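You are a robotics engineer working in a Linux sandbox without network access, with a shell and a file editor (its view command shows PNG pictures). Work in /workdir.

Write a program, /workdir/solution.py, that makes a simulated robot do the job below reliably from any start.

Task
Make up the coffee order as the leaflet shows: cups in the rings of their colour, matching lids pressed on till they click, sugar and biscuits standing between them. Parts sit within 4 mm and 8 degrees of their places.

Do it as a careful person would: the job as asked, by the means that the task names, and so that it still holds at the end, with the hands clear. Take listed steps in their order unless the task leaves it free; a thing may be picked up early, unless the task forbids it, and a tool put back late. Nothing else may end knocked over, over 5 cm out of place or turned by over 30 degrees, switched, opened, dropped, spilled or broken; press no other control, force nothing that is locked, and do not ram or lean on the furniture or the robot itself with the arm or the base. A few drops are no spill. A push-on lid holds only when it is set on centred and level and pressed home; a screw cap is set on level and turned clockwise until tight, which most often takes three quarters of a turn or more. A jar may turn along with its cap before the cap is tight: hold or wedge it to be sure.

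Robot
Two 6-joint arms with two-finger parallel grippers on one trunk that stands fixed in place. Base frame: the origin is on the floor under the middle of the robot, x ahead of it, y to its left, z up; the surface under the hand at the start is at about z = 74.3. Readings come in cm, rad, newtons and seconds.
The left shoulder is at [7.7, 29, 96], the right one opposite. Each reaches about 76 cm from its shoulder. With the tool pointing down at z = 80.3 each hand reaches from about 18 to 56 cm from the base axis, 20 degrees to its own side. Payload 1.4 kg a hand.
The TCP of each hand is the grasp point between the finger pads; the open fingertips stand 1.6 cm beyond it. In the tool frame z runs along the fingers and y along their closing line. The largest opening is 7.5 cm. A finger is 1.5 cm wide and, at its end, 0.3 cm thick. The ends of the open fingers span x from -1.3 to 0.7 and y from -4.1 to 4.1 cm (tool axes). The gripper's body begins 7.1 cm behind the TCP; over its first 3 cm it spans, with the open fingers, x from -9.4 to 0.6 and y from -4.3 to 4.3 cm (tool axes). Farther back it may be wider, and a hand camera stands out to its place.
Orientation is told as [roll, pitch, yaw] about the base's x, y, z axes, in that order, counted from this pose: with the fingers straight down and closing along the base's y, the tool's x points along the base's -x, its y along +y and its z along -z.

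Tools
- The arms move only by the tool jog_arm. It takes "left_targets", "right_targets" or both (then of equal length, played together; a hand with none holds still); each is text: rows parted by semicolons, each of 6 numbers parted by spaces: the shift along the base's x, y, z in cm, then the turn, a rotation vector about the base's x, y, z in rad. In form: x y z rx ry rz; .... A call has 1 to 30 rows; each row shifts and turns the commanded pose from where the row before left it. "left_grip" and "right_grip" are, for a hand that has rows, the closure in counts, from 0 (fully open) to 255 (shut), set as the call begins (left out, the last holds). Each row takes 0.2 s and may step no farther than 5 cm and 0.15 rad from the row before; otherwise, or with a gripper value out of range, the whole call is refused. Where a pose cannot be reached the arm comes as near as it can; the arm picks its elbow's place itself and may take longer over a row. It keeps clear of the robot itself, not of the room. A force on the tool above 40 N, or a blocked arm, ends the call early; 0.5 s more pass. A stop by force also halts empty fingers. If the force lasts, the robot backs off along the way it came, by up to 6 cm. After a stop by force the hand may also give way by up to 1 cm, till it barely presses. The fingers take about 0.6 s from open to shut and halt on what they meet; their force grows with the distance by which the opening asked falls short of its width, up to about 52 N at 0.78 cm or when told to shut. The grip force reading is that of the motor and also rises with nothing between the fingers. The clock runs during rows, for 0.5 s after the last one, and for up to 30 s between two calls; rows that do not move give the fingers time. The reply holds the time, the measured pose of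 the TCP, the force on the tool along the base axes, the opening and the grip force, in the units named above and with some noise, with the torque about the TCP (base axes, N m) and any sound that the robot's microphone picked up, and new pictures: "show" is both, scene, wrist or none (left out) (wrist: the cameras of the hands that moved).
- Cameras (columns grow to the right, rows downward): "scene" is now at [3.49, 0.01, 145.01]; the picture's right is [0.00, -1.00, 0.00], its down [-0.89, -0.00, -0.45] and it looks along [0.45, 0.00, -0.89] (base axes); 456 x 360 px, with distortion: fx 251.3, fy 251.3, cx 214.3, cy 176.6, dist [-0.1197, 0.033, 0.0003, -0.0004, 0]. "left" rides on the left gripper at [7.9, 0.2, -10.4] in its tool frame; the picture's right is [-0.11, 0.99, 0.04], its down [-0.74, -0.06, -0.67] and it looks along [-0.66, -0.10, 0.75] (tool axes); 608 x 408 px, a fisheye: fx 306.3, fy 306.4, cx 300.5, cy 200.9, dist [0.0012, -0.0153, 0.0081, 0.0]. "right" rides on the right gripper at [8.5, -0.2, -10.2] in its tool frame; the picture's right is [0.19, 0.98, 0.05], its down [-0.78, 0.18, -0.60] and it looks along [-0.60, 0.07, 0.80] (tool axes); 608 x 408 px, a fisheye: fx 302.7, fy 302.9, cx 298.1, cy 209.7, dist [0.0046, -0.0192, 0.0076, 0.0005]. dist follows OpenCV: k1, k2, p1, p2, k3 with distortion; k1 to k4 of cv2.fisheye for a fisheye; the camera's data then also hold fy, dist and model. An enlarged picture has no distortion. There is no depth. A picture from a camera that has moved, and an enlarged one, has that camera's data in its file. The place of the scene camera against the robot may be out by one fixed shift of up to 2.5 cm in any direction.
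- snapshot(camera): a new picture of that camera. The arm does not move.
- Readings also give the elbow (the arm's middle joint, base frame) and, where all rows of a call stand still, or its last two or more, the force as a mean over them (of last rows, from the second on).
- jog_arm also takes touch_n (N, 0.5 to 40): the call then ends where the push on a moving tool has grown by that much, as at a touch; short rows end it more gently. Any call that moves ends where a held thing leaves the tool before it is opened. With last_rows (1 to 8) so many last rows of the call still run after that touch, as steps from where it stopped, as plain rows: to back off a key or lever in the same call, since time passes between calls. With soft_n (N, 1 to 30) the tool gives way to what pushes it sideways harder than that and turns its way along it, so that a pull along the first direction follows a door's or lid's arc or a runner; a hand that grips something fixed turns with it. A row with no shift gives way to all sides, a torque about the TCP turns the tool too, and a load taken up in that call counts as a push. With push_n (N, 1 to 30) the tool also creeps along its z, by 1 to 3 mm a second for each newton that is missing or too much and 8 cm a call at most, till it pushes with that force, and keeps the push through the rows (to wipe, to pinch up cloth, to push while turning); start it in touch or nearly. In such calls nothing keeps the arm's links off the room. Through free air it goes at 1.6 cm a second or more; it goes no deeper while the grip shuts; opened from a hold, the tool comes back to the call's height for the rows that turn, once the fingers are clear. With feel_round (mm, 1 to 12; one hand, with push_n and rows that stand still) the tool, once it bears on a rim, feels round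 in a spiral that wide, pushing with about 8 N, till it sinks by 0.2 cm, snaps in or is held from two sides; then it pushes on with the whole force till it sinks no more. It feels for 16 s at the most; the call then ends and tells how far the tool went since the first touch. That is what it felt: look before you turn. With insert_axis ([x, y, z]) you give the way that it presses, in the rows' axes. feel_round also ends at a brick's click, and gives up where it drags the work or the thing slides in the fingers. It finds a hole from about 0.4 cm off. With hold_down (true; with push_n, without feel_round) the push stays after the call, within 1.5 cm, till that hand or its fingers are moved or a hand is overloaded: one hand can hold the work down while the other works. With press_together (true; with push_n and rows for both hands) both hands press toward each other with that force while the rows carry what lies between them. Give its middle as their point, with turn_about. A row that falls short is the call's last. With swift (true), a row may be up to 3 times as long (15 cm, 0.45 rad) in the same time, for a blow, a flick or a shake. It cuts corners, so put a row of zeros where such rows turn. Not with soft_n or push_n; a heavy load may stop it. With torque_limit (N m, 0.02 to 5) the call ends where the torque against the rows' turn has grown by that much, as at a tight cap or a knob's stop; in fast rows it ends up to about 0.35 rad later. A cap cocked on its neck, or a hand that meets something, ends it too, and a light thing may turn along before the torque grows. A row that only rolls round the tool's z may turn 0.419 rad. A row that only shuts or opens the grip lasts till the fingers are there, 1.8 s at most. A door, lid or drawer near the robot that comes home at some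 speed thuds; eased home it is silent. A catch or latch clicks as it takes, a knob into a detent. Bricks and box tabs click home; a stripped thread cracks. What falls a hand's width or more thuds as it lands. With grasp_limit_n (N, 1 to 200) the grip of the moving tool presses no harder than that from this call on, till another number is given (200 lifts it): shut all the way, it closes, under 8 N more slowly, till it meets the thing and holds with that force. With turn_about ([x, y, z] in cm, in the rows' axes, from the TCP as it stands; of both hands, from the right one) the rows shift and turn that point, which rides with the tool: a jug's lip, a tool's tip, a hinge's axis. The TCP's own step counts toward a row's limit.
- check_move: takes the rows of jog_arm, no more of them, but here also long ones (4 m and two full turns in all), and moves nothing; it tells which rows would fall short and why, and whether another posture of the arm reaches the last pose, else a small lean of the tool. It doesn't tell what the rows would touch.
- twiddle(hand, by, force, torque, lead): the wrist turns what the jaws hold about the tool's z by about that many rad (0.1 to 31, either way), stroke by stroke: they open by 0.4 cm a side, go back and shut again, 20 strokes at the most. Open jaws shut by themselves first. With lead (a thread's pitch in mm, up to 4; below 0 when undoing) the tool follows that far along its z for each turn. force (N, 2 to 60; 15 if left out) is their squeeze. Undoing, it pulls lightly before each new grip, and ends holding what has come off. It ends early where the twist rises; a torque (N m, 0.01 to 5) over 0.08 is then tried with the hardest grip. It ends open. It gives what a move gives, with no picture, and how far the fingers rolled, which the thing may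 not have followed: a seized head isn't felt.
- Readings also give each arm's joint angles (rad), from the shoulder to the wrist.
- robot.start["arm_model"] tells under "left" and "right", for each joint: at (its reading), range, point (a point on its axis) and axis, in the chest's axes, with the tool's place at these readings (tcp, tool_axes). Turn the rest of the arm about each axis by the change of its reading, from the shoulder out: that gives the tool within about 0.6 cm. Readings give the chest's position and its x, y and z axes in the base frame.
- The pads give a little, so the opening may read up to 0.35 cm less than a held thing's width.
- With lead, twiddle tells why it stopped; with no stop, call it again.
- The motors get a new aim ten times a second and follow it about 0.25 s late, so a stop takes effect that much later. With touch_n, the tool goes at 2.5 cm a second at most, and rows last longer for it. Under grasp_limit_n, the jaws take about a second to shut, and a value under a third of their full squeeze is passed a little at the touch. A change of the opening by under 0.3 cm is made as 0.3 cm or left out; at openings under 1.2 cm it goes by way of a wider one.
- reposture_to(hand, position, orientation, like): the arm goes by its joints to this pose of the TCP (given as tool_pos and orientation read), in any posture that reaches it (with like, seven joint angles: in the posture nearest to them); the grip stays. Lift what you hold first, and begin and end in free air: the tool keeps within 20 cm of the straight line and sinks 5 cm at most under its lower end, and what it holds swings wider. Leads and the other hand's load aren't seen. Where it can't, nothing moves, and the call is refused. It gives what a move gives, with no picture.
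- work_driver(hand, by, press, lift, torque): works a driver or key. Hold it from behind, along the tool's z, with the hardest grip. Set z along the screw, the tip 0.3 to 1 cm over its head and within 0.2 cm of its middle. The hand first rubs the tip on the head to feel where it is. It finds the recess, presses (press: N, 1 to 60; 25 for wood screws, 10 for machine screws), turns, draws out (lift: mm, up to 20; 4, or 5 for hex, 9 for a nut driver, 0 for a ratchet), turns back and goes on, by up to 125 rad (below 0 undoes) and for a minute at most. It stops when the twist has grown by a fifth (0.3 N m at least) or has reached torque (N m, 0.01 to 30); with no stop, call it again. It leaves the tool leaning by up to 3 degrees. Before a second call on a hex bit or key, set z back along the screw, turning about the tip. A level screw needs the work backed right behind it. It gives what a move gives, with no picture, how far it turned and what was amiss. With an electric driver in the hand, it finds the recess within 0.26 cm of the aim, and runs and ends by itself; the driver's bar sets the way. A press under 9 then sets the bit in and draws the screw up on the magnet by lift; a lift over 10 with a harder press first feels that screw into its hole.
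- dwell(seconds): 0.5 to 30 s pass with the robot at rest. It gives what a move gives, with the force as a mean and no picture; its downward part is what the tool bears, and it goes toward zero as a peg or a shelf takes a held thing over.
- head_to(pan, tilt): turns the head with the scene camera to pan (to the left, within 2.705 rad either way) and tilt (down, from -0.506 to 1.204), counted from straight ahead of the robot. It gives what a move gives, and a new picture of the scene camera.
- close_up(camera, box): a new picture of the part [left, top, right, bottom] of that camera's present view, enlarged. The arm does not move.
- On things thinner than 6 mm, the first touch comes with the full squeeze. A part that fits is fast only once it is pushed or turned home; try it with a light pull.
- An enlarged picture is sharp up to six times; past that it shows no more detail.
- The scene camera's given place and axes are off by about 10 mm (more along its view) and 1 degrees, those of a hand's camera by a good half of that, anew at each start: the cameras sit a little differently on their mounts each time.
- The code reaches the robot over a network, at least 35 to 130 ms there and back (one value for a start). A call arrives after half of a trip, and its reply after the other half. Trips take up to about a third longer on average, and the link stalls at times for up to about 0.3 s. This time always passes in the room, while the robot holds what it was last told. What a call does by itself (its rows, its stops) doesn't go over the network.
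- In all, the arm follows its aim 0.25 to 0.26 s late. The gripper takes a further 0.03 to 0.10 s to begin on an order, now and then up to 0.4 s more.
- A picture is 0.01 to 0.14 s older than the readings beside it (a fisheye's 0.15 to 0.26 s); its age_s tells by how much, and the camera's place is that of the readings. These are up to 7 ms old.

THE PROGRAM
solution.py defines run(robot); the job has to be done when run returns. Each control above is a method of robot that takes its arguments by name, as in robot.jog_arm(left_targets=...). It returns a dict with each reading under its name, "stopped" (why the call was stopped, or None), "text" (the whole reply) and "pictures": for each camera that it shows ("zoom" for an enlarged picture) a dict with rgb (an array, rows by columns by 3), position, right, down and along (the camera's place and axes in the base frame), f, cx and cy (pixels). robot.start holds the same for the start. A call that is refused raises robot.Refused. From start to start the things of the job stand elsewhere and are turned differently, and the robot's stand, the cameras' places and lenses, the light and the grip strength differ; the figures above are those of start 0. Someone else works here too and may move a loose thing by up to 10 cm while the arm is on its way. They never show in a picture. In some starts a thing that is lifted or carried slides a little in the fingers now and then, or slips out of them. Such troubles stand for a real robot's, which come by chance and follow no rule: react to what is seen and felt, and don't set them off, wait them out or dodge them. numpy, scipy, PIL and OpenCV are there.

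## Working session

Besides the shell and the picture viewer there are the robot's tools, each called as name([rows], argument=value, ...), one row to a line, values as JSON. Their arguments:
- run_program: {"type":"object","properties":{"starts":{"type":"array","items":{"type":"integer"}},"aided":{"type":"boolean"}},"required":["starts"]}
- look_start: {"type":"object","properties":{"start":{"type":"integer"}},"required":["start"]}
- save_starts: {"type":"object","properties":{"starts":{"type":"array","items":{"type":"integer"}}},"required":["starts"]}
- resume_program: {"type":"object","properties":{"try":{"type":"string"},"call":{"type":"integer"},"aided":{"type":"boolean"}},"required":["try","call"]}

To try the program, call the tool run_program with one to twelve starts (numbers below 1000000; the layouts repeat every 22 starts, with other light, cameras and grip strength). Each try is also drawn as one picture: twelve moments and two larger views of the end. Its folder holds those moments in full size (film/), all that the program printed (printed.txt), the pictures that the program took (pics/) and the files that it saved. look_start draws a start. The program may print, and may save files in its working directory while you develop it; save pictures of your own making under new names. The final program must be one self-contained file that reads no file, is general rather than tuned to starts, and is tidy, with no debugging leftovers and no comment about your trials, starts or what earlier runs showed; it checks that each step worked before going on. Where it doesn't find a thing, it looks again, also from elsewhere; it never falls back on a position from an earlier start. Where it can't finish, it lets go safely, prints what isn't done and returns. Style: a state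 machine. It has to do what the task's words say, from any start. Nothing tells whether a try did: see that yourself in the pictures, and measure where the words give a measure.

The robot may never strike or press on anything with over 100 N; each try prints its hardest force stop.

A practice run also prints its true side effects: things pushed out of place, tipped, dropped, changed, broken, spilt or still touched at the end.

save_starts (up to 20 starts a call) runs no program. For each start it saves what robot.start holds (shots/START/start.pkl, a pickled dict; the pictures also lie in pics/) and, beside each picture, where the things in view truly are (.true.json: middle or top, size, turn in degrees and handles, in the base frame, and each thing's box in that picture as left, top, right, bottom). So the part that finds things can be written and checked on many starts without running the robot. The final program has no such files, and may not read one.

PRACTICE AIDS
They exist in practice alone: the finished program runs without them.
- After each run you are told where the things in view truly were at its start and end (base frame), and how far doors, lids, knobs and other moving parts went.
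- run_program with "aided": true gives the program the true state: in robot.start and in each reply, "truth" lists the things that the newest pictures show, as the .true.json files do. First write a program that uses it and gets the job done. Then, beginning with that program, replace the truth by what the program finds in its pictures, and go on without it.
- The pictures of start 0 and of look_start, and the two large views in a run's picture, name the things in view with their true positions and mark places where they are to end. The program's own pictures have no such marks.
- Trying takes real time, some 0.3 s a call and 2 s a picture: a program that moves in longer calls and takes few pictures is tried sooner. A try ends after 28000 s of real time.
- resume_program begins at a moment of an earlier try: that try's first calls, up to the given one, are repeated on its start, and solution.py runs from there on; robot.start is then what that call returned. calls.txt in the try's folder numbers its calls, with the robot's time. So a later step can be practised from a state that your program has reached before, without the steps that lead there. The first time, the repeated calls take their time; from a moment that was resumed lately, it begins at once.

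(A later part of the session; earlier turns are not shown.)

View /workdir/v/a.png

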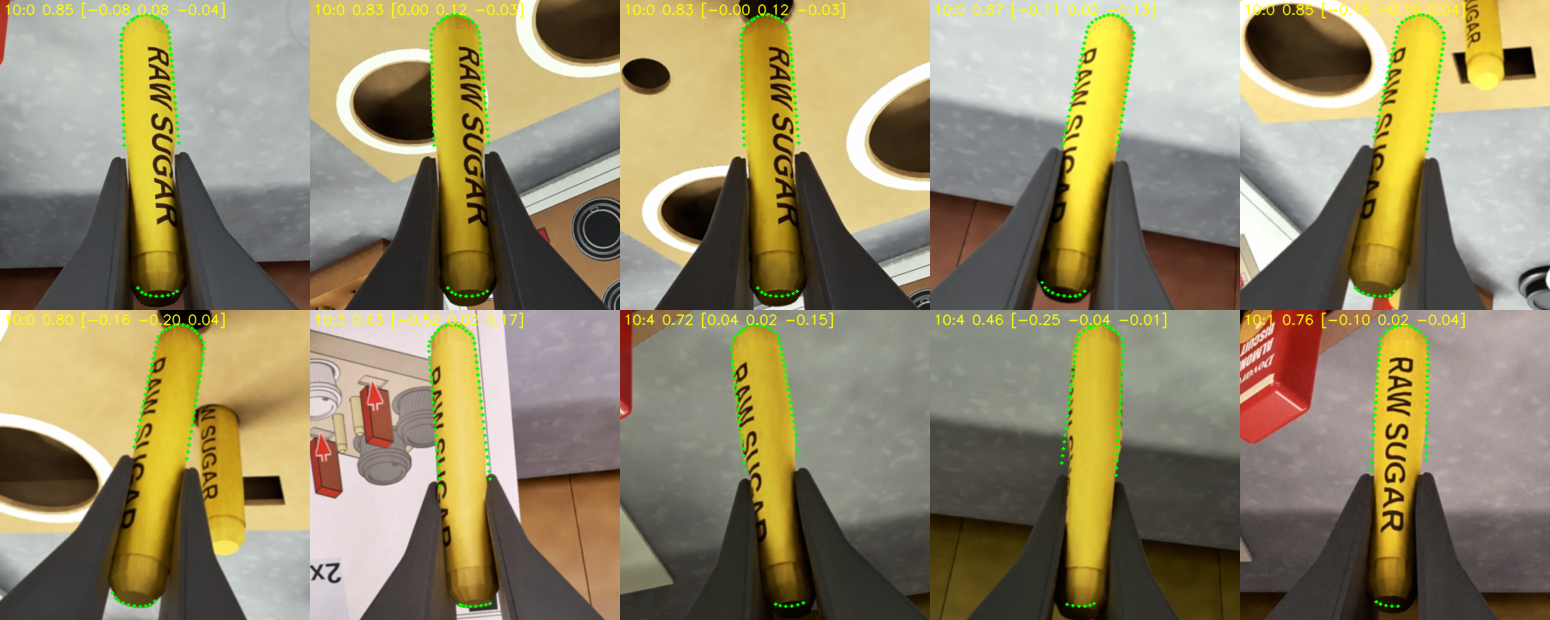

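```bash
cd /workdir && ls && cat mk.sh && cat parts/1_base.py parts/2_shapes.py
```

```text
dev
mk.sh
mont.py
parts
pics
runs
shots
solution.py
start0
v
#!/bin/sh
# mk.sh [final|extra.py]
cd /workdir
if [ "$1" = final ]; then cat parts/*.py > solution.py; else cat parts/*.py dev/tail.py $1 > solution.py; fi
python3 -c "import ast;ast.parse(open('solution.py').read())" && wc -l solution.py
"""Make up the coffee order: cups, lids, sugar sticks and biscuits go into the carrier.

Every thing is found by fitting its outline to the edges in a picture. The arms and the
cameras are first calibrated against the pattern on the carrier; from then on all poses
are 4 x 4 matrices in that calibrated frame. Lengths are in cm and angles in rad.
"""
import itertools
from collections import Counter
from dataclasses import dataclass, replace
from enum import Enum, auto

import cv2
import numpy as np
from numpy.linalg import inv, norm
from scipy.optimize import least_squares
from scipy.spatial import ConvexHull
from scipy.spatial.transform import Rotation

DEG = np.pi / 180
UP = np.array([0.0, 0.0, 1.0])
FINGERS_DOWN = np.diag([-1.0, 1.0, -1.0])


# ---------------------------------------------------------------- poses

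def frame(rotation=np.eye(3), position=(0, 0, 0)):
    pose = np.eye(4)
    pose[:3, :3], pose[:3, 3] = rotation, position
    return pose


def turn(vector):
    return cv2.Rodrigues(np.array(vector, float))[0]


def upright(position, yaw=0.0):
    return frame(turn(yaw * UP), position)


def nudged(pose, step):
    """The pose shifted by step[:3] and turned about its own origin by step[3:]."""
    return frame(turn(step[3:]) @ pose[:3, :3], pose[:3, 3] + step[:3])


def shifted(pose, shift):
    return frame(pose[:3, :3], pose[:3, 3] + shift)


def gap(goal, pose):
    """The step that takes pose to goal."""
    rotation = Rotation.from_matrix(goal[:3, :3] @ pose[:3, :3].T)
    return np.r_[goal[:3, 3] - pose[:3, 3], rotation.as_rotvec()]


def put(pose, points):
    return np.asarray(points, float) @ pose[:3, :3].T + pose[:3, 3]


def unit(vectors):
    return vectors / np.maximum(norm(vectors, axis=-1, keepdims=True), 1e-12)


def bearing(vector):
    return np.arctan2(vector[1], vector[0])


def yaw_of(pose):
    return bearing(pose[:, 0])


def tilt_of(pose):
    return np.arccos(np.clip(pose[2, 2], -1, 1))


def wrapped(angle, period=2 * np.pi):
    return (angle + period / 2) % period - period / 2


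def tool_axes(heading, lean, roll=0.0):
    """The fingers point down, leaning toward the heading, and close across it."""
    return turn([0, 0, heading]) @ turn([0, -lean, 0]) @ turn([roll, 0, 0]) @ FINGERS_DOWN


def lattice(xs, ys, zs):
    return np.array(list(itertools.product(xs, ys, zs)), float)


# ---------------------------------------------------------------- pictures

class View:
    """A picture with its lens and the pose of its camera."""

    def __init__(self, picture):
        self.rgb = cv2.GaussianBlur(np.asarray(picture["rgb"], np.float32), (0, 0), 0.7)
        self.size = np.array(self.rgb.shape[1::-1])
        axes = np.array([picture["right"], picture["down"], picture["along"]]).T
        self.told = self.pose = frame(Rotation.from_matrix(axes).as_matrix(), picture["position"])
        self.focal = np.array([picture["f"], picture.get("fy", picture["f"])])
        self.centre = np.array([picture["cx"], picture["cy"]])
        self.fisheye = picture.get("model") == "fisheye"
        self.dist = picture.get("dist", np.zeros(4))
        self.gradients = {}

    def project(self, points):
        local = (np.asarray(points, float) - self.pose[:3, 3]) @ self.pose[:3, :3]
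        k = self.dist
        if self.fisheye:
            radius = norm(local[..., :2], axis=-1, keepdims=True) + 1e-9
            angle = np.arctan2(radius, local[..., 2:])
            flat = local[..., :2] / radius * angle * np.polyval([*k[3::-1], 1], angle ** 2)
        else:
            flat = local[..., :2] / np.maximum(local[..., 2:], 0.1)
            if k[0]:
                flat = flat * np.polyval([k[1], k[0], 1], (flat ** 2).sum(axis=-1, keepdims=True))
        return flat * self.focal + self.centre

    def shows(self, pixels, border=3):
        return np.all((pixels > border) & (pixels < self.size - 1 - border), axis=-1)

    def pixels_per_cm(self, point):
        return self.focal[0] / norm(point - self.pose[:3, 3], axis=-1)

    def sample(self, pixels, image=None):
        """Values of the picture, or of an image like it, at a 2-D array of pixels."""
        image = self.rgb if image is None else image
        return cv2.remap(image, pixels.astype(np.float32), None, cv2.INTER_LINEAR,
                         borderMode=cv2.BORDER_REPLICATE)

    def gradient(self, blur):
        """Colour steps across columns and across rows, spread over so many pixels."""
        blur = max(1, round(blur))
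        if blur not in self.gradients:
            soft = cv2.GaussianBlur(self.rgb, (0, 0), blur)
            self.gradients[blur] = [np.gradient(soft, axis=axis) * 2.5 * blur for axis in (1, 0)]
        return self.gradients[blur]

    def box_round(self, points):
        pixels = self.project(points)
        low = np.clip(pixels.min(axis=0), 0, self.size - 40)
        high = np.clip(pixels.max(axis=0), low + 40, self.size)
        return [float(value) for value in (*low, *high)]


# ---------------------------------------------------------------- shapes

# A tint weighs red, green and blue so that the inside of an outline scores above its outside.
ANY = (0.0, 0.0, 0.0)
DARK = (-0.5, -0.3, -0.2)
LIGHT = (0.1, 0.3, 0.6)
YELLOW = (0.0, 0.7, -0.7)
RED = (0.7, -0.7, 0.0)
BROWN = (0.7, 0.0, -0.7)

# Sizes of the set at scale 1; the scale itself is measured.
CARRIER_HALF, CARRIER_TOP, CARRIER_FLOOR = (12.2, 9.0), 3.0, 0.4
RING_AT, RING_RADIUS, WELL_RADIUS = (7.8, 4.6), 3.5, 2.7
SLOT_AT, SLOT_HALF = 6.2, (1.625, 0.925)
HOLE_AT, HOLE_RADIUS = 2.1, 0.7
CADDY_HALF, CADDY_TOP, CADDY_FLOOR, POCKET_AT = (5.8, 2.2), 2.6, 0.6, 3.0
CUP_RADIUS, CUP_HEIGHT = 3.12, 6.14
LID_RADIUS, LID_SHOULDER, DOME_RADIUS, LID_HEIGHT = 3.33, 0.58, 2.66, 1.59
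STICK_RADIUS, STICK_LENGTH = 0.615, 7.4
BISCUIT_HALF, BISCUIT_LENGTH, BISCUIT_BANDS = (1.5, 0.76), 7.2, ((0.33, 0.64), (6.56, 6.96))

OPENING = 7.5
FINGERTIP = 1.6


def circle(radius, z, count=48, centre=(0, 0)):
    angles = np.arange(count) * 2 * np.pi / count
    return np.c_[centre[0] + radius * np.cos(angles), centre[1] + radius * np.sin(angles),
                 np.full(count, z)]


def rectangle(half, z, centre=(0, 0)):
    corners = np.array([(1, 1), (-1, 1), (-1, -1), (1, -1)]) * half + centre
    return np.c_[corners, np.full(4, z)]


def revolved(profile, count=48):
    return np.vstack([circle(radius, z, count) for radius, z in profile])


def edge_samples(start, end, spacing, face_a, face_b, inside, tint):
    """Rows of: point, direction, normals of the two faces that meet, inner point, tint."""
    count = max(1, round(norm(end - start) / spacing))
    return [(start + (end - start) * (i + 0.5) / count, unit(end - start), face_a, face_b,
             inside, tint) for i in range(count)]


class Solid:
    """A convex part of a thing. With no tint it only hides what lies behind it."""

    def __init__(self, corners, tint=None, spacing=0.4):
        self.corners = corners = np.asarray(corners, float)
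        hull = ConvexHull(corners)
        self.planes = np.unique(hull.equations.round(5), axis=0)
        faces, rows = hull.equations[:, :3], []
        for a, neighbours in enumerate(hull.neighbors if tint else []):
            for across, b in enumerate(neighbours):
                if a < b and faces[a] @ faces[b] < 0.99999:
                    start, end = corners[np.delete(hull.simplices[a], across)]
                    rows += edge_samples(start, end, spacing, faces[a], faces[b],
                                         corners.mean(axis=0), tint)
        self.edges = np.reshape(rows, (-1, 6, 3))

    def crossed(self, eye, points, margin, reach=1.0):
        """Whether the line from the eye to each point meets the solid grown by the margin."""
        room = margin - self.planes[:, :3] @ eye - self.planes[:, 3]
        rate = (points - eye) @ self.planes[:, :3].T + 1e-12
        enter = np.where(rate < 0, room / rate, 0).max(axis=1)
        leave = np.where(rate > 0, room / rate, reach).min(axis=1)
        return enter < np.minimum(leave, reach)

    def distance(self, points):
        return (points @ self.planes[:, :3].T + self.planes[:, 3]).max(axis=-1)


class Shape:
    """Solids, and marks: closed lines that run anticlockwise on a face, each with its tint."""

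    def __init__(self, solids, marks=()):
        self.solids = solids
        self.corners = np.vstack([solid.corners for solid in solids])
        rows = []
        for line, tint in marks:
            face = unit(np.cross(line[1] - line[0], line[2] - line[1]))
            for start, end in zip(line, np.roll(line, 1, axis=0)):
                rows += edge_samples(start, end, 0.4, face, np.zeros(3), line.mean(axis=0), tint)
        self.marks = np.reshape(rows, (-1, 6, 3))

    def outline(self, eye):
        """The edge samples that show from the eye: the silhouette and the marks."""
        shown = []
        for owner, edges in [(solid, solid.edges) for solid in self.solids] + [(None, self.marks)]:
            facing = np.einsum("nfk,nk->nf", edges[:, 2:4], eye - edges[:, 0]) > 0
            edges = edges[facing[:, 0] != facing[:, 1]]
            for solid in self.solids:
                if solid is not owner:
                    margin, reach = (-0.03, 1.0) if owner is None else (0.01, 2.0)
                    edges = edges[~solid.crossed(eye, edges[:, 0], margin, reach)]
            shown.append(edges)
        return np.vstack(shown)


def carrier_shape():
    marks = []
    for side in (1, -1):
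        for end, tint in ((1, LIGHT), (-1, DARK)):
            centre = (end * RING_AT[0], side * RING_AT[1])
            marks.append((circle(RING_RADIUS, CARRIER_TOP, 48, centre), tint))
        marks.append((rectangle(SLOT_HALF, CARRIER_TOP, (0, side * SLOT_AT)), DARK))
        marks.append((circle(HOLE_RADIUS, CARRIER_TOP, 20, (0, side * HOLE_AT)), DARK))
    block = np.vstack([rectangle(CARRIER_HALF, z) for z in (0, CARRIER_TOP)])
    return Shape([Solid(block, BROWN, 1.2)], marks)


def cup_shape():
    wall = revolved([(2.28, 0), (CUP_RADIUS - 0.1, CUP_HEIGHT - 0.22)])
    rim = revolved([(CUP_RADIUS - 0.08, CUP_HEIGHT - 0.22), (CUP_RADIUS, CUP_HEIGHT - 0.1),
                    (CUP_RADIUS, CUP_HEIGHT)])
    return Shape([Solid(wall, ANY), Solid(rim, ANY)])


def lid_shape(tint):
    skirt = revolved([(LID_RADIUS, 0), (LID_RADIUS - 0.05, LID_SHOULDER)])
    dome = revolved([(DOME_RADIUS + 0.15, LID_SHOULDER), (DOME_RADIUS - 0.12, LID_HEIGHT)])
    return Shape([Solid(skirt, tint), Solid(dome, tint)])


def stick_shape(round_up_to):
    """A sugar stick. The fingers flatten it, so a held one is round only at its foot."""
    profile = [(0.4, 0), (STICK_RADIUS, 0.32), (STICK_RADIUS, round_up_to - 0.32), (0.4, round_up_to)]
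    solids = [Solid(revolved(profile, 20), YELLOW, 0.2)]
    if round_up_to < STICK_LENGTH:
        solids.append(Solid(revolved([(0.65, round_up_to - 0.4), (0.65, STICK_LENGTH)], 20)))
    return Shape(solids)


def biscuit_shape():
    (x, y), bevel, foot = BISCUIT_HALF, 0.16, BISCUIT_BANDS[0][1]
    body = [rectangle(half, z) for half in ((x, y - bevel), (x - bevel, y))
            for z in (foot, BISCUIT_LENGTH - bevel)]
    body.append(rectangle((x - bevel, y - bevel), BISCUIT_LENGTH))
    bands = [np.array([(1.3, y, low), (-1.3, y, low), (-1.3, y, high), (1.3, y, high)]) * (side, side, 1)
             for side in (1, -1) for low, high in BISCUIT_BANDS]
    return Shape([Solid(np.vstack(body), RED, 0.25), Solid(lattice((-x, x), (-y, y), (0, foot)))],
                 [(band, LIGHT) for band in bands])


# Cross-sections of a finger in tool axes: z, x from, x to, thickness.
FINGER = [(FINGERTIP, -0.57, 0.6, 0.285), (-1.0, -2.6, 0.72, 0.66), (-3.6, -5.4, 0.7, 1.7),
          (-5.6, -9.2, 0.6, 2.6)]


def finger_shape(side):
    def section(z, back, front, thickness):
        return lattice((back, front), (0, side * thickness), (z,))
    return Shape([Solid(np.vstack([section(*a), section(*b)])) for a, b in zip(FINGER, FINGER[1:])])


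def fingertips_shape():
    """The ends of the two open fingers."""
    solids = []
    for side in (1, -1):
        for i, solid in enumerate(finger_shape(side).solids):
            corners = solid.corners + (0, side * OPENING / 2, 0)
            solids.append(Solid(corners, None if i else DARK, 0.07))
    return Shape(solids)


SHAPES = {
    "carrier": carrier_shape(),
    "black cup": cup_shape(), "white cup": cup_shape(),
    "black lid": lid_shape(DARK), "white lid": lid_shape(ANY),
    "sugar stick": stick_shape(STICK_LENGTH), "pinched stick": stick_shape(3.4),
    "biscuit": biscuit_shape(),
    "caddy": Shape([Solid(np.vstack([rectangle(CADDY_HALF, z) for z in (0, CADDY_TOP)]), BROWN)]),
    "left finger": finger_shape(1), "right finger": finger_shape(-1),
    "palm": Shape([Solid(lattice((-9.4, 0.6), (-6.5, 6.5), (-8.5, -5.6)))]),
    "fingertips": fingertips_shape(),
}


@dataclass(eq=False)
class Thing:
    """A shape at a pose; the origin is the middle of its foot. A fit adds how well it matched."""
    name: str
    pose: np.ndarray
    scale: float = 1.0
    match: float = 0.0
    seen: int = 0
    information: np.ndarray = None

    @property
    def kind(self):
        return self.name.split()[-1]

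    @property
    def position(self):
        return self.pose[:3, 3]

    def world(self, points):
        return put(self.pose, np.multiply(points, self.scale))

    def local(self, points):
        return (points - self.position) @ self.pose[:3, :3] / self.scale

    def corners(self):
        return self.world(SHAPES[self.name].corners)

    def moved(self, motion):
        return replace(self, pose=motion @ self.pose)

    def distance(self, points):
        local = self.local(points)
        return self.scale * np.min([s.distance(local) for s in SHAPES[self.name].solids], axis=0)

    def hides(self, eye, points):
        eye, points = self.local(eye), self.local(points)
        return np.any([s.crossed(eye, points, 0.12) for s in SHAPES[self.name].solids], axis=0)


# ---------------------------------------------------------------- fitting outlines

def outline(view, thing, screens=()):
    """Points of the thing's outline that no screen hides, their pixels, normals and tints."""
    eye = view.pose[:3, 3]
    edges = SHAPES[thing.name].outline(thing.local(eye))
    edges = edges[view.shows(view.project(thing.world(edges[:, 0])))]
    for screen in screens:
        edges = edges[~screen.hides(eye, thing.world(edges[:, 0]))]
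    points = thing.world(edges[:, 0])
    pixels = view.project(points)
    along = unit(view.project(thing.world(edges[:, 0] + 0.01 * edges[:, 1])) - pixels)
    inward = view.project(thing.world(0.99 * edges[:, 0] + 0.01 * edges[:, 4])) - pixels
    normals = along[:, ::-1] * (1, -1)
    normals *= np.where((normals * inward).sum(axis=1) > 0, -1, 1)[:, None]
    return points, pixels, normals, edges[:, 5]


def edge_strength(steps, tints):
    """How well outward colour steps (points x places x rgb) suit the tint of each point."""
    tinted = -np.einsum("npk,nk->np", steps, tints)
    return np.where(tints.any(axis=1)[:, None], tinted, 0.6 * norm(steps, axis=2))


def sweep(view, thing, shifts, blur, screens=()):
    """For each shift of the thing, the share of its outline that lies within blur of an edge."""
    points, _, normals, tints = outline(view, thing, screens)
    if len(points) < 10:
        return np.zeros(len(shifts))
    stride = 1 + len(points) // 80
    points, normals, tints = points[::stride], normals[::stride], tints[::stride]
    pixels = view.project(points[:, None] + shifts)
    across, down = view.gradient(blur * view.pixels_per_cm(thing.position))
    steps = (view.sample(pixels, across) * normals[:, None, :1]
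             + view.sample(pixels, down) * normals[:, None, 1:])
    return (np.tanh(edge_strength(steps, tints) / 20) * view.shows(pixels)).mean(axis=0)


def nearest_edges(view, pixels, normals, tints, window):
    """Offsets along the normals to the best edges within the window, and which are real."""
    offsets = np.arange(-np.ceil(window) - 1.5, np.ceil(window) + 1.6, 0.5)
    colours = view.sample(pixels[:, None] + normals[:, None] * offsets[:, None])
    strength = edge_strength(colours[:, 4:] - colours[:, :-4], tints)
    before, here, after = strength[:, :-2], strength[:, 1:-1], strength[:, 2:]
    peaks = np.where((here >= before) & (here > after) & (here > 3), here, 0)
    offsets = offsets[3:-3]
    best = (np.sqrt(peaks) * np.exp(-0.5 * (offsets / window) ** 2)).argmax(axis=1)
    at = np.arange(len(pixels)), best
    bend = np.minimum(before[at] - 2 * here[at] + after[at], -1e-6)
    return offsets[best] + np.clip(0.25 * (before[at] - after[at]) / bend, -0.5, 0.5), peaks[at] > 0


def fit(view, thing, doubt, screens=(), window=0.4):
    """The thing moved onto the picture's edges. doubt is the spread of its six pose values."""
    prior, firmness = thing.pose, np.diag(1 / np.maximum(doubt, 1e-5) ** 2)
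    per_cm = view.pixels_per_cm(thing.position)
    close = np.hypot(0.9, 0.035 * per_cm)
    for share in (1, 0.7, 0.5, 0.35, 0.25, 0.2):
        points, pixels, normals, tints = outline(view, thing, screens)
        if len(points) < 12:
            return replace(thing, match=0.0, seen=0)
        reach = max(share * window * per_cm, 2 * close)
        offsets, real = nearest_edges(view, pixels, normals, tints, reach)
        slopes = (view.project(points[:, None] + 0.01 * np.eye(3)) - pixels[:, None]) / 0.01
        pull = np.einsum("nak,nk->na", slopes, normals)
        jacobian = np.c_[pull, np.cross(points - thing.position, pull)]
        step, back = np.zeros(6), gap(prior, thing.pose)
        for spread in (reach, reach / 2, reach / 4, reach / 6):
            weights = real / (1 + ((offsets - jacobian @ step) / spread) ** 2) / close ** 2
            information = jacobian.T @ (jacobian * weights[:, None])
            step = np.linalg.solve(information + firmness,
                                   jacobian.T @ (weights * offsets) + firmness @ back)
        hits = real & (abs(offsets - jacobian @ step) < close)
        thing = replace(thing, pose=nudged(thing.pose, step), match=hits.mean(), seen=hits.sum(),
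                        information=information)
    return thing


def seek(view, thing, radius, doubt, screens=(), axes=np.eye(3), depths=(0,), angles=(0,)):
    """The best fit within the radius along two axes, at depths along and angles about the third."""
    spacing = max(0.12, radius / 16)
    span = np.arange(-radius, radius + spacing / 2, spacing)
    shifts = lattice(span, span, depths) @ axes.T
    starts = []
    for angle in angles:
        turned = replace(thing, pose=nudged(thing.pose, np.r_[0, 0, 0, angle * axes[:, 2]]))
        scores = sweep(view, turned, shifts, 0.7 * spacing, screens)
        for _ in range(2):
            best = scores.argmax()
            starts.append((scores[best], shifted(turned.pose, shifts[best])))
            scores[norm(shifts - shifts[best], axis=1) < 3 * spacing] = -1
    starts.sort(key=lambda start: -start[0])
    fits = [fit(view, replace(thing, pose=pose), doubt, screens) for _, pose in starts[:3]]
    return max(fits, key=lambda found: found.match * np.sqrt(found.seen))


def scan(view, thing, spots, turns, screens, count):
    """The best fits of the thing at the spots, in one of the turns, with their clearness."""
    spots = spots[view.shows(view.project(spots))]
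    if not len(spots):
        return []
    tiles = (spots[:, :2] // 14) @ (1, 100)
    scores = np.zeros((len(turns), len(spots)))
    for (i, rotation), tile in itertools.product(enumerate(turns), np.unique(tiles)):
        near = spots[tiles == tile]
        sample = replace(thing, pose=frame(rotation, near.mean(axis=0)))
        scores[i, tiles == tile] = sweep(view, sample, near - sample.position, 0.35)
    found = []
    for _ in range(count):
        i, best = np.unravel_index(scores.argmax(), scores.shape)
        scores[:, norm(spots - spots[best], axis=1) < 3] = -1
        candidate = replace(thing, pose=frame(turns[i], spots[best]))
        candidate = fit(view, candidate, doubts(1, 0.05, 0, 15 * (len(turns) > 1)), screens, window=0.6)
        if candidate.seen > 12:
            found.append((clearness(view, candidate, screens), candidate))
    return found


def clearness(view, thing, screens=()):
    """How sharply the outline stands out, from 0 to 1; each third of it has to show."""
    points, pixels, normals, tints = outline(view, thing, screens)
    inside, outside = view.sample(np.array([pixels - 1.5 * normals, pixels + 1.5 * normals]))
    strength = np.tanh(edge_strength((outside - inside)[:, None], tints)[:, 0] / 15)
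    thirds = [max(part.mean(), 0) for part in np.array_split(strength[points[:, 2].argsort()], 3)]
    share = len(points) / len(SHAPES[thing.name].outline(thing.local(view.pose[:3, 3])))
    return thing.match * np.sqrt(min(thirds) * np.mean(thirds) * share)


def foot_shade(view, thing, screens=()):
    """The brightness of the thing's lower part against what lies round the thing."""
    points, pixels, normals, _ = outline(view, thing, screens)
    steps = normals * view.pixels_per_cm(thing.position)
    inside, outside = view.sample(np.array([pixels - 0.3 * steps, pixels + 1.2 * steps])).mean(axis=2)
    return np.median(inside[points[:, 2] <= np.quantile(points[:, 2], 0.25)]) / np.median(outside)


def doubts(across, height, tilt=0.0, yaw=0.0):
    return np.array([across, across, height, tilt * DEG, tilt * DEG, yaw * DEG])


def shade_and_warmth(rgb):
    rgb = rgb.astype(np.float32) + 12
    warmth = (rgb[..., 0] - rgb[..., 2]) / (rgb[..., 0] + rgb[..., 2])
    return np.dstack([np.sqrt(rgb.mean(axis=2) / 255), 1.2 * warmth])


def carrier_pattern(yaw, scale, cell):
    """How the empty carrier looks from above, with rows along x and columns along y."""
    span = np.arange(-16, 16.01, cell) / scale
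    u, v = np.meshgrid(span, span, indexing="ij")
    x, y = u * np.cos(yaw) + v * np.sin(yaw), abs(v * np.cos(yaw) - u * np.sin(yaw))
    from_ring = np.hypot(abs(x) - RING_AT[0], y - RING_AT[1])
    rgb = np.full(x.shape + (3,), 150)
    rgb[(abs(x) < CARRIER_HALF[0]) & (y < CARRIER_HALF[1])] = (200, 165, 105)
    rgb[(from_ring < RING_RADIUS) & (x > 0)] = 245
    rgb[(from_ring < RING_RADIUS) & (x < 0)] = 60
    rgb[from_ring < WELL_RADIUS] = (70, 50, 25)
    rgb[np.hypot(x, y - HOLE_AT) < HOLE_RADIUS] = (20, 12, 5)
    rgb[(abs(x) < SLOT_HALF[0]) & (abs(y - SLOT_AT) < SLOT_HALF[1])] = (20, 12, 5)
    return shade_and_warmth(rgb)


def find_carrier(view, guess, radius, yaws, screens=()):
    """The carrier within the radius of the guess, turned from it by about one of the yaws."""
    cell = 0.4
    top, eye = guess.world(CARRIER_TOP * UP), view.pose[:3, 3]
    span = np.arange(-radius - 16, radius + 16.01, cell)
    pixels = view.project(top + lattice(span, span, (0,)).reshape(len(span), -1, 3))
    plan = shade_and_warmth(view.sample(pixels))
    plan[~view.shows(pixels)] = plan.mean(axis=(0, 1))
    starts = []
    for yaw, zoom in itertools.product(yaw_of(guess.pose) + yaws, (0.88, 0.94, 1, 1.06, 1.13)):
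        pattern = carrier_pattern(yaw, zoom * guess.scale, cell)
        _, score, _, (column, row) = cv2.minMaxLoc(cv2.matchTemplate(plan, pattern, cv2.TM_CCOEFF_NORMED))
        middle = eye + (top + (row * cell - radius, column * cell - radius, 0) - eye) / zoom
        starts.append((score, upright(middle - guess.scale * CARRIER_TOP * UP, yaw)))
    starts.sort(key=lambda start: -start[0])
    fits = []
    for _, pose in starts[:4]:
        rough = fit(view, replace(guess, pose=pose), doubts(2, 2, 4, 4), screens, window=0.9)
        fits.append(fit(view, rough, doubts(2, 2, 4, 4), screens))
    return max(fits, key=lambda found: found.seen)
```

```bash
cd /workdir && cat parts/3_arm.py parts/4_plan.py
```

```text
# ---------------------------------------------------------------- the robot

SHOULDER = np.array([6.0, 30.0, 96.0])
# From each joint to the next, and the axis of each joint, with the forearm level and ahead.
LINKS = np.array([(2, 0, 0), (0, 0, 26.4), (24.5, 0, 6), (7.4, 0, 0), (0, 0, 0), (16.63, 0, -4.4)])
AXES = np.eye(3)[[2, 1, 1, 1, 2, 0]]
TOOL_AHEAD = turn([0, np.pi / 2, 0])
WRIST_LIMITS = np.array([1.536, 1.536, 2.059])
# Spread of an arm's errors: joint offsets, joint gains, sag, its base and its camera's turn.
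ARM_DOUBT = np.r_[np.array([1.5, 2.5, 2.5, 3, 2, 3]) * DEG, [0.015] * 6,
                  np.array([0.02, 0.02, 0.05]) * DEG, doubts(1.5, 0.8, 1, 0.5), [0.5 * DEG] * 3]
JOINT_STIFFNESS = 100 * np.array([80, 80, 80, 10, 10, 10])
HAND_CAMERA = np.array([9.2, 0.0, -11.0])
HEAD_DOUBT = doubts(1.6, 2.0, 1, 1)


def counts(width):
    return int(round(255 * (1 - np.clip(width / OPENING, 0, 1))))


class Link:
    """The robot's controls, with its newest readings and a count of the snaps that it heard."""

    def __init__(self, robot):
        self.robot = robot
        self.readings = robot.start
        self.snaps = 0

    def call(self, control, **arguments):
        reply = getattr(self.robot, control)(**arguments)
        if "left_tool_pos" in reply:
            self.readings = reply
        self.snaps += any(sound in str(reply.get("heard")) for sound in ("snap", "click"))
        return reply

    def picture(self, camera, box=None):
        if box is None:
            return View(self.call("snapshot", camera=camera)["pictures"][camera])
        return View(self.call("close_up", camera=camera, box=box)["pictures"]["zoom"])


class Head:
    """The scene camera."""

    def __init__(self, link):
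        self.link = link
        self.doubt, self.errors = HEAD_DOUBT, np.zeros(6)
        self.lens = View(link.readings["pictures"]["scene"])

    def turn_to(self, pan, tilt):
        self.lens = self.corrected(View(self.link.call("head_to", pan=pan, tilt=tilt)["pictures"]["scene"]))

    def camera_pose(self, told):
        return nudged(told, self.errors)

    def corrected(self, view):
        view.pose = self.camera_pose(view.told)
        return view

    def look(self, points=None):
        box = None if points is None else self.corrected(self.lens).box_round(points)
        return self.corrected(self.link.picture("scene", box))


class Arm:
    """One arm with its hand camera. Poses are true ones, unless they are called told."""

    def __init__(self, link, name):
        self.link, self.name = link, name
        self.side = 1 if name == "left" else -1
        self.shoulder = SHOULDER * (1, self.side, 1)
        self.doubt, self.errors = ARM_DOUBT, np.zeros(len(ARM_DOUBT))
        self.lens = View(link.readings["pictures"][name])
        self.told_mount = inv(self.told_pose()) @ self.lens.told
        self.mount = self.told_mount
        self.fingertips_match = 0.0
        self.command = self.told_pose()

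    # kinematics

    def joints(self, told):
        """The joint angles of a told pose, and the cm of reach that are left."""
        axes = told[:3, :3] @ TOOL_AHEAD.T
        wrist = told[:3, 3] - axes @ LINKS[5] - self.shoulder
        swing = bearing(wrist)
        pitch, bend, roll = Rotation.from_matrix(turn(-swing * UP) @ axes).as_euler("YZX")
        out, _, up = turn(-swing * UP) @ wrist - LINKS[0] - turn([0, pitch, 0]) @ LINKS[3]
        upper, fore, span = norm(LINKS[1]), norm(LINKS[2]), np.hypot(out, up)
        fold = np.arccos(np.clip((span ** 2 - upper ** 2 - fore ** 2) / (2 * upper * fore), -1, 1))
        lift = np.arctan2(out, up) - np.arctan2(fore * np.sin(fold), upper + fore * np.cos(fold))
        elbow = fold - np.arctan2(LINKS[2, 0], LINKS[2, 2])
        return np.array([swing, lift, elbow, pitch - lift - elbow, bend, roll]), upper + fore - span

    def chain(self, angles):
        """The tool's pose and the joints' places, from the shoulder."""
        axes, places = np.eye(3), [np.zeros(3)]
        for angle, axis, link in zip(angles, AXES, LINKS):
            axes = axes @ turn(angle * axis)
            places.append(places[-1] + axes @ link)
        return frame(axes @ TOOL_AHEAD, places[-1]), np.array(places)

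    def true_pose(self, told):
        offset, gain, sag, base = np.split(self.errors[:-3], [6, 12, 15])
        angles, _ = self.joints(told)
        plain, places = self.chain(angles)
        levers = ((places[5] + places[6]) / 2 - places[1:4]) @ turn(angles[0] * UP)[:, 0]
        bent, _ = self.chain(angles * (1 + gain) + offset + np.r_[0, sag * levers, 0, 0])
        stand = frame(position=self.shoulder)
        return nudged(stand, base) @ bent @ inv(stand @ plain) @ told

    def told_for(self, pose):
        told = pose
        for _ in range(3):
            told = nudged(told, gap(pose, self.true_pose(told)))
        return told

    def slack(self, pose):
        """About how many cm the pose lies inside what the arm can take."""
        told = nudged(pose, gap(pose, self.true_pose(pose)))
        angles, reach = self.joints(told)
        camera = put(told, HAND_CAMERA)
        off_body = min(norm((camera - self.shoulder)[:2]) - 8.3, max(camera[0] - 18.8, camera[2] - 86.8))
        return min(reach, off_body, 12 * (WRIST_LIMITS - abs(angles[3:])).min(), 12 * (1.48 - angles[2]))

    def spring(self, force):
        """How far the command has to lie beyond the tool for it to push with the force."""
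        angles, _ = self.joints(self.told_pose())
        pose, _ = self.chain(angles)
        slopes = np.array([gap(self.chain(angles + 1e-4 * row)[0], pose) / 1e-4 for row in np.eye(6)])
        return (slopes[:, :3] @ force / JOINT_STIFFNESS) @ slopes

    # senses

    def reading(self, what):
        return self.link.readings[f"{self.name}_{what}"]

    def told_pose(self):
        roll, pitch, yaw = self.reading("orientation")
        return frame(tool_axes(yaw, -pitch, roll), self.reading("tool_pos"))

    def pose(self):
        return self.true_pose(self.told_pose())

    def width(self):
        return self.reading("gripper_width")

    def camera_in_tool(self):
        return frame(turn(self.errors[-3:])) @ self.mount

    def camera_pose(self, told):
        return self.true_pose(told @ inv(self.told_mount)) @ self.camera_in_tool()

    def look(self, points=None):
        """The hand camera's whole picture, or an enlarged one round the points."""
        self.lens.pose = self.pose() @ self.camera_in_tool()
        view = self.link.picture(self.name, None if points is None else self.lens.box_round(points))
        view.pose = self.camera_pose(view.told)
        return view

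    def parts(self):
        """The fingers and the palm, as things that hide others."""
        pose, half = self.pose(), self.width() / 2
        return [Thing("left finger", shifted(pose, half * pose[:3, 1])),
                Thing("right finger", shifted(pose, -half * pose[:3, 1])), Thing("palm", pose)]

    def find_fingertips(self):
        """Learn from the open fingertips in the picture how the camera sits on the hand."""
        view = self.look(put(self.pose(), lattice((-1, 1.5), (-6.2, 6.2), (-1, 2.6))))
        view.pose = self.told_mount
        doubt = doubts(0.7, 0.7, 0.4, 0.4)
        tips = seek(view, Thing("fingertips", np.eye(4)), 2.0, doubt, axes=view.pose[:3, :3],
                    depths=np.arange(-3, 3.1, 0.3))
        if tips.match > self.fingertips_match:
            self.fingertips_match, self.mount = tips.match, inv(tips.pose) @ self.told_mount

    # moves

    def play(self, rows, width=None, **options):
        """Play the rows; tells whether all of them ran."""
        options[f"{self.name}_targets"] = ";".join(" ".join(f"{v:.5f}" for v in row) for row in rows)
        if width is not None:
            options[f"{self.name}_grip"] = counts(width)
        reply = self.link.call("jog_arm", **options)
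        if reply["stopped"] or any("out of reach" in key for key in reply):
            self.command = self.told_pose()
            return False
        for row in rows:
            self.command = nudged(self.command, row)
        return True

    def step(self, step, pace=4.0, rest=1, **options):
        """Move by the step, easing in and out, at up to pace cm a row, and rest so many rows."""
        count = int(np.ceil(1.5 * max(norm(step[:3]) / pace, norm(step[3:]) / 0.13, 0.01)))
        along = np.linspace(0, 1, count + 1)
        rows = list(np.outer(np.diff(along ** 2 * (3 - 2 * along)), step)) + [np.zeros(6)] * rest
        return all(self.play(rows[first:first + 30], **options) for first in range(0, len(rows), 30))

    def move(self, goal, **options):
        return self.step(gap(self.told_for(goal), self.command), **options)

    def grip(self, width, **options):
        self.play(np.zeros((5, 6)), width=width, **options)

    def relax(self):
        """Take the command back to where the tool is, so that it no longer presses."""
        self.step(gap(self.told_pose(), self.command), pace=1.0)

    def error(self, goal):
        return gap(self.told_for(goal), self.told_pose())

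    def settle(self, goal, point, tolerance):
        """Work against the joints' friction till a point of the tool is plumb with its goal."""
        for _ in range(8):
            miss = put(goal, point) - put(self.pose(), point)
            if norm(miss[:2]) < tolerance and abs(miss[2]) < 0.25:
                break
            if not self.step(0.7 * self.error(goal), pace=1.5, rest=0):
                return False
        return True

    def lower(self, goal, stride, give):
        """Go straight down in strides till at the goal or held back by the give; tells the height left."""
        height, lag = self.pose()[2, 3] - goal[2, 3], 0.0
        while height > 0.08 and lag < give:
            down = np.clip(height, 0.2, stride)
            level, below = shifted(goal, height * UP), shifted(goal, (height - down) * UP)
            ran = self.step(self.error(below) - 0.3 * self.error(level), pace=1.5, rest=0)
            height = self.pose()[2, 3] - goal[2, 3]
            lag = max(0.0, lag + self.pose()[2, 3] - below[2, 3] - 0.06) if ran else np.inf
        return height

    def press(self, most):
        """Press straight down ever harder, up to so many N; tells whether something snapped."""
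        snaps = self.link.snaps
        for force in np.arange(6, most + 1, 3.5):
            felt = np.array(self.reading("ft_force"))
            more = np.r_[np.clip(0.4 * felt[:2], -1, 1), -np.clip(force - felt[2], 2.5, 4.5)]
            if not self.step(self.spring(more), pace=1.0, rest=2) or self.link.snaps > snaps:
                break
        self.relax()
        return self.link.snaps > snaps


class Calibration:
    """Finds the errors of the arms and the head, and the carrier's place and scale."""

    def __init__(self, carrier):
        self.carrier = carrier
        self.sightings = []

    def add(self, owner, view, found):
        spread = 4 * inv(found.information) + np.diag(doubts(0.08, 0.08, 0.12, 0.12) ** 2)
        self.sightings.append((owner, view.told, view.pose, found, np.linalg.cholesky(inv(spread)).T))

    def misfits(self):
        rows = []
        for owner, told, assumed, found, weight in self.sightings:
            relative = inv(owner.camera_pose(told)) @ self.carrier.pose
            relative[:3, 3] *= found.scale / self.carrier.scale
            rows.append(weight @ gap(assumed @ relative, found.pose))
        return np.array(rows)

    def solve(self):
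        """Fit all errors to the sightings; gives the worst misfit in standard deviations."""
        owners = list(dict.fromkeys(sighting[0] for sighting in self.sightings))
        ends = np.cumsum([5] + [len(owner.doubt) for owner in owners])

        def residuals(values):
            self.carrier = Thing("carrier", upright(values[:3], values[3] * DEG), values[4] / 50)
            for owner, part in zip(owners, np.split(values, ends)[1:]):
                owner.errors = part * owner.doubt
            return np.r_[self.misfits().ravel(), values[5:], (self.carrier.scale - 1) / 0.1]

        start = np.r_[self.carrier.position, yaw_of(self.carrier.pose) / DEG, 50 * self.carrier.scale,
                      np.concatenate([owner.errors / owner.doubt for owner in owners])]
        residuals(least_squares(residuals, start, max_nfev=5).x)
        return abs(self.misfits()).max()


# ---------------------------------------------------------------- planning

@dataclass(frozen=True)
class Handling:
    """How a kind of part is taken and put in; lengths are at scale 1."""
    height: float   # of the fingertips over the part's foot
    width: float    # of the part between them
    play: float     # how much wider they open
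    shut_to: float  # the opening asked for in the grip
    squeeze: float  # N
    depth: float    # how far the part sinks into its seat


WELL_DEPTH = CARRIER_TOP - CARRIER_FLOOR
# In the order of the leaflet's steps.
HANDLING = {
    "cup": Handling(4.1, 6.03, 2.0, 0.0, 12, WELL_DEPTH),
    "lid": Handling(LID_SHOULDER + 0.1, 2 * DOME_RADIUS, 0.95, 0.0, 12, 0.45),
    "stick": Handling(4.4, 2 * STICK_RADIUS, 1.5, 0.6, 8, WELL_DEPTH),
    "biscuit": Handling(4.1, 2 * BISCUIT_HALF[0], 1.5, 0.0, 8, WELL_DEPTH),
}
TRAVEL_HEIGHT = 9.4
LEANS = np.array([20, 15, 25, 10, 30, 34, 38, 42]) * DEG
HAND_POINTS = np.vstack([HAND_CAMERA + 1.2 * lattice((-1, 0, 1), (-1, 0, 1), (-1, 0, 1)),
                         lattice((1, 3, 5, 7), (-1, 1), (-11,)),
                         lattice((-9.4, -4.4, 0.6), (-6.5, -3, 0, 3, 6.5), (-6.5,))])


@dataclass(eq=False)
class Seat:
    """Where a part belongs, and the part once it is there; both in the carrier's axes."""
    name: str
    at: np.ndarray
    under: "Seat" = None
    part: Thing = None

    @property
    def kind(self):
        return self.name.split()[-1]

    def is_ready(self):
        return not self.part and (not self.under or self.under.part)

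    def pose(self, carrier):
        """Where the part's foot has to go. A lid goes where its cup really stands."""
        place = self.at * carrier.scale
        if self.under and self.under.part:
            place = np.r_[self.under.part.world(CUP_HEIGHT * UP)[:2], place[2]]
        return carrier.pose @ frame(position=place)


def seats_of_the_order():
    seats = []
    for side in (1, -1):
        for end, colour in ((1, "white"), (-1, "black")):
            cup = Seat(f"{colour} cup", np.array([end * RING_AT[0], side * RING_AT[1], CARRIER_FLOOR]))
            seats += [cup, Seat(f"{colour} lid", cup.at + (CUP_HEIGHT - HANDLING["lid"].depth) * UP, cup)]
        seats.append(Seat("sugar stick", np.array([0, side * HOLE_AT, CARRIER_FLOOR])))
        seats.append(Seat("biscuit", np.array([0, side * SLOT_AT, CARRIER_FLOOR])))
    return seats


@dataclass
class Plan:
    """An arm takes the part with the tool at grasp and leaves it at goal with the tool at release.

    A plan works if its merit is above 0. With no seat, the goal is a spot on the table.
    """
    merit: float = -np.inf
    arm: Arm = None
    part: Thing = None
    goal: np.ndarray = None
    grasp: np.ndarray = None
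    release: np.ndarray = None
    seat: Seat = None


def best_of(plans):
    return max(plans, key=lambda plan: plan.merit, default=Plan())


def opening_for(part):
    handling = HANDLING[part.kind]
    return min(OPENING, handling.width * part.scale + handling.play)


def tool_on(part, foot, heading, lean):
    """The tool's pose on the part when that stands at foot."""
    axes = tool_axes(heading, lean)
    on_axis = axes @ ((0.25, 0, FINGERTIP) if part.kind == "lid" else (-0.1, 0, 0.4))
    lowest = axes @ (0.6, 0, FINGERTIP)
    return frame(axes, foot + HANDLING[part.kind].height * part.scale * UP - np.r_[on_axis[:2], lowest[2]])


def clearance(tool, opening, obstacles):
    """The least distance from the fingers, the palm and the hand camera to the obstacles."""
    fingers = [lattice(np.linspace(back, front, 4), np.array([1, -1]) * (opening / 2 + thickness), (z,))
               for z, back, front, thickness in FINGER]
    points = put(tool, np.vstack(fingers + [HAND_POINTS]))
    near = [thing for thing in obstacles
            if thing.distance(tool[:3, 3]) < 18 and thing.corners()[:, 2].max() > points[:, 2].min() - 0.8]
    return min([thing.distance(points).min() for thing in near], default=np.inf)


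class Planner:
    """Chooses the arm and the stances of its hand among the things as they stand."""

    def __init__(self, arms, carrier, things):
        self.arms, self.carrier, self.things = arms, carrier, things

    def raised(self, tool, foot):
        """The tool's pose once it has lifted a part from foot to the height of travel."""
        return shifted(tool, (self.carrier.world(TRAVEL_HEIGHT * UP)[2] - foot[2]) * UP)

    def after(self, part, goal):
        things = [replace(part, pose=goal) if thing is part else thing for thing in self.things]
        return Planner(self.arms, self.carrier, things)

    def stance(self, arm, part, pose, lean):
        """The merit and the tool's pose of the best heading for the part at this pose."""
        foot = pose[:3, 3]
        outward = bearing(foot - arm.shoulder)
        obstacles = [thing for thing in self.things
                     if thing is not part and norm((thing.position - foot)[:2]) > 1]
        if part.kind == "biscuit":
            swerves = wrapped(yaw_of(pose) + np.array([90, -90]) * DEG - outward)
        else:
            swerves = np.arange(-96, 97, 12) * DEG
        best = (-np.inf, None)
        for swerve in sorted(swerves, key=abs):
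            merit = 2.0 - 0.5 * abs(swerve)
            tool = tool_on(part, foot, outward + swerve, lean)
            if merit > best[0]:
                merit = min(merit, arm.slack(self.raised(tool, foot)) - 0.4, arm.slack(tool) - 0.4)
            if merit > best[0]:
                merit = min(merit, 1.5 * (clearance(tool, opening_for(part), obstacles) - 0.3))
            if merit > best[0]:
                best = (merit, tool)
        return best

    def move(self, part, goal):
        """The best way to take the part to the goal."""
        best = Plan()
        for lean, arm in itertools.product(LEANS, self.arms):
            merit = 2.0 - abs(lean - LEANS[0]) / (15 * DEG)
            tools = []
            for pose in (part.pose, goal):
                if merit > best.merit:
                    ease, tool = self.stance(arm, part, pose, lean)
                    merit, tools = min(merit, ease), tools + [tool]
            if merit > best.merit:
                best = Plan(merit, arm, part, goal, *tools)
        return best

    def relay(self, part, goal):
        """The best move to a free spot of the table from which the part can go on to the goal."""
        feet = np.array([thing.position for thing in self.things])
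        spots = lattice(np.arange(max(28, feet[:, 0].min()), 49, 5), np.arange(-30, 31, 5),
                        (self.carrier.position[2],))
        for thing in self.things:
            spots = spots[thing.distance(spots + UP) > 5.5]
        plans = []
        for spot in spots:
            first = self.move(part, upright(spot))
            if first.merit > best_of(plans).merit:
                onward = self.after(part, first.goal).move(replace(part, pose=first.goal), goal)
                plans.append(replace(first, merit=min(first.merit, onward.merit)))
        return best_of(plans)

    def first_move(self, parts, seats):
        """The move of one of these like parts that also leaves a good move for the other."""
        plans = []
        for part, seat in itertools.product(parts, seats):
            plan = replace(self.move(part, seat.pose(self.carrier)), seat=seat)
            later = [self.after(part, plan.goal).move(other, place.pose(self.carrier)).merit
                     for other, place in itertools.product(parts, seats)
                     if plan.merit > 0 and other is not part and place is not seat]
            worth = [min(plan.merit, 1.0)] + [np.clip(merit, -1.0, 1.0) for merit in later]
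            plans.append((plan.merit > 0, min(worth) + 0.1 * (plan.merit + sum(worth[1:])), plan))
        plan = max(plans, key=lambda entry: entry[:2])[2]
        if plan.merit < 0.3 and plan.seat.kind in ("cup", "lid"):
            plan = best_of([plan, self.relay(plan.part, plan.goal)])
        return plan
```

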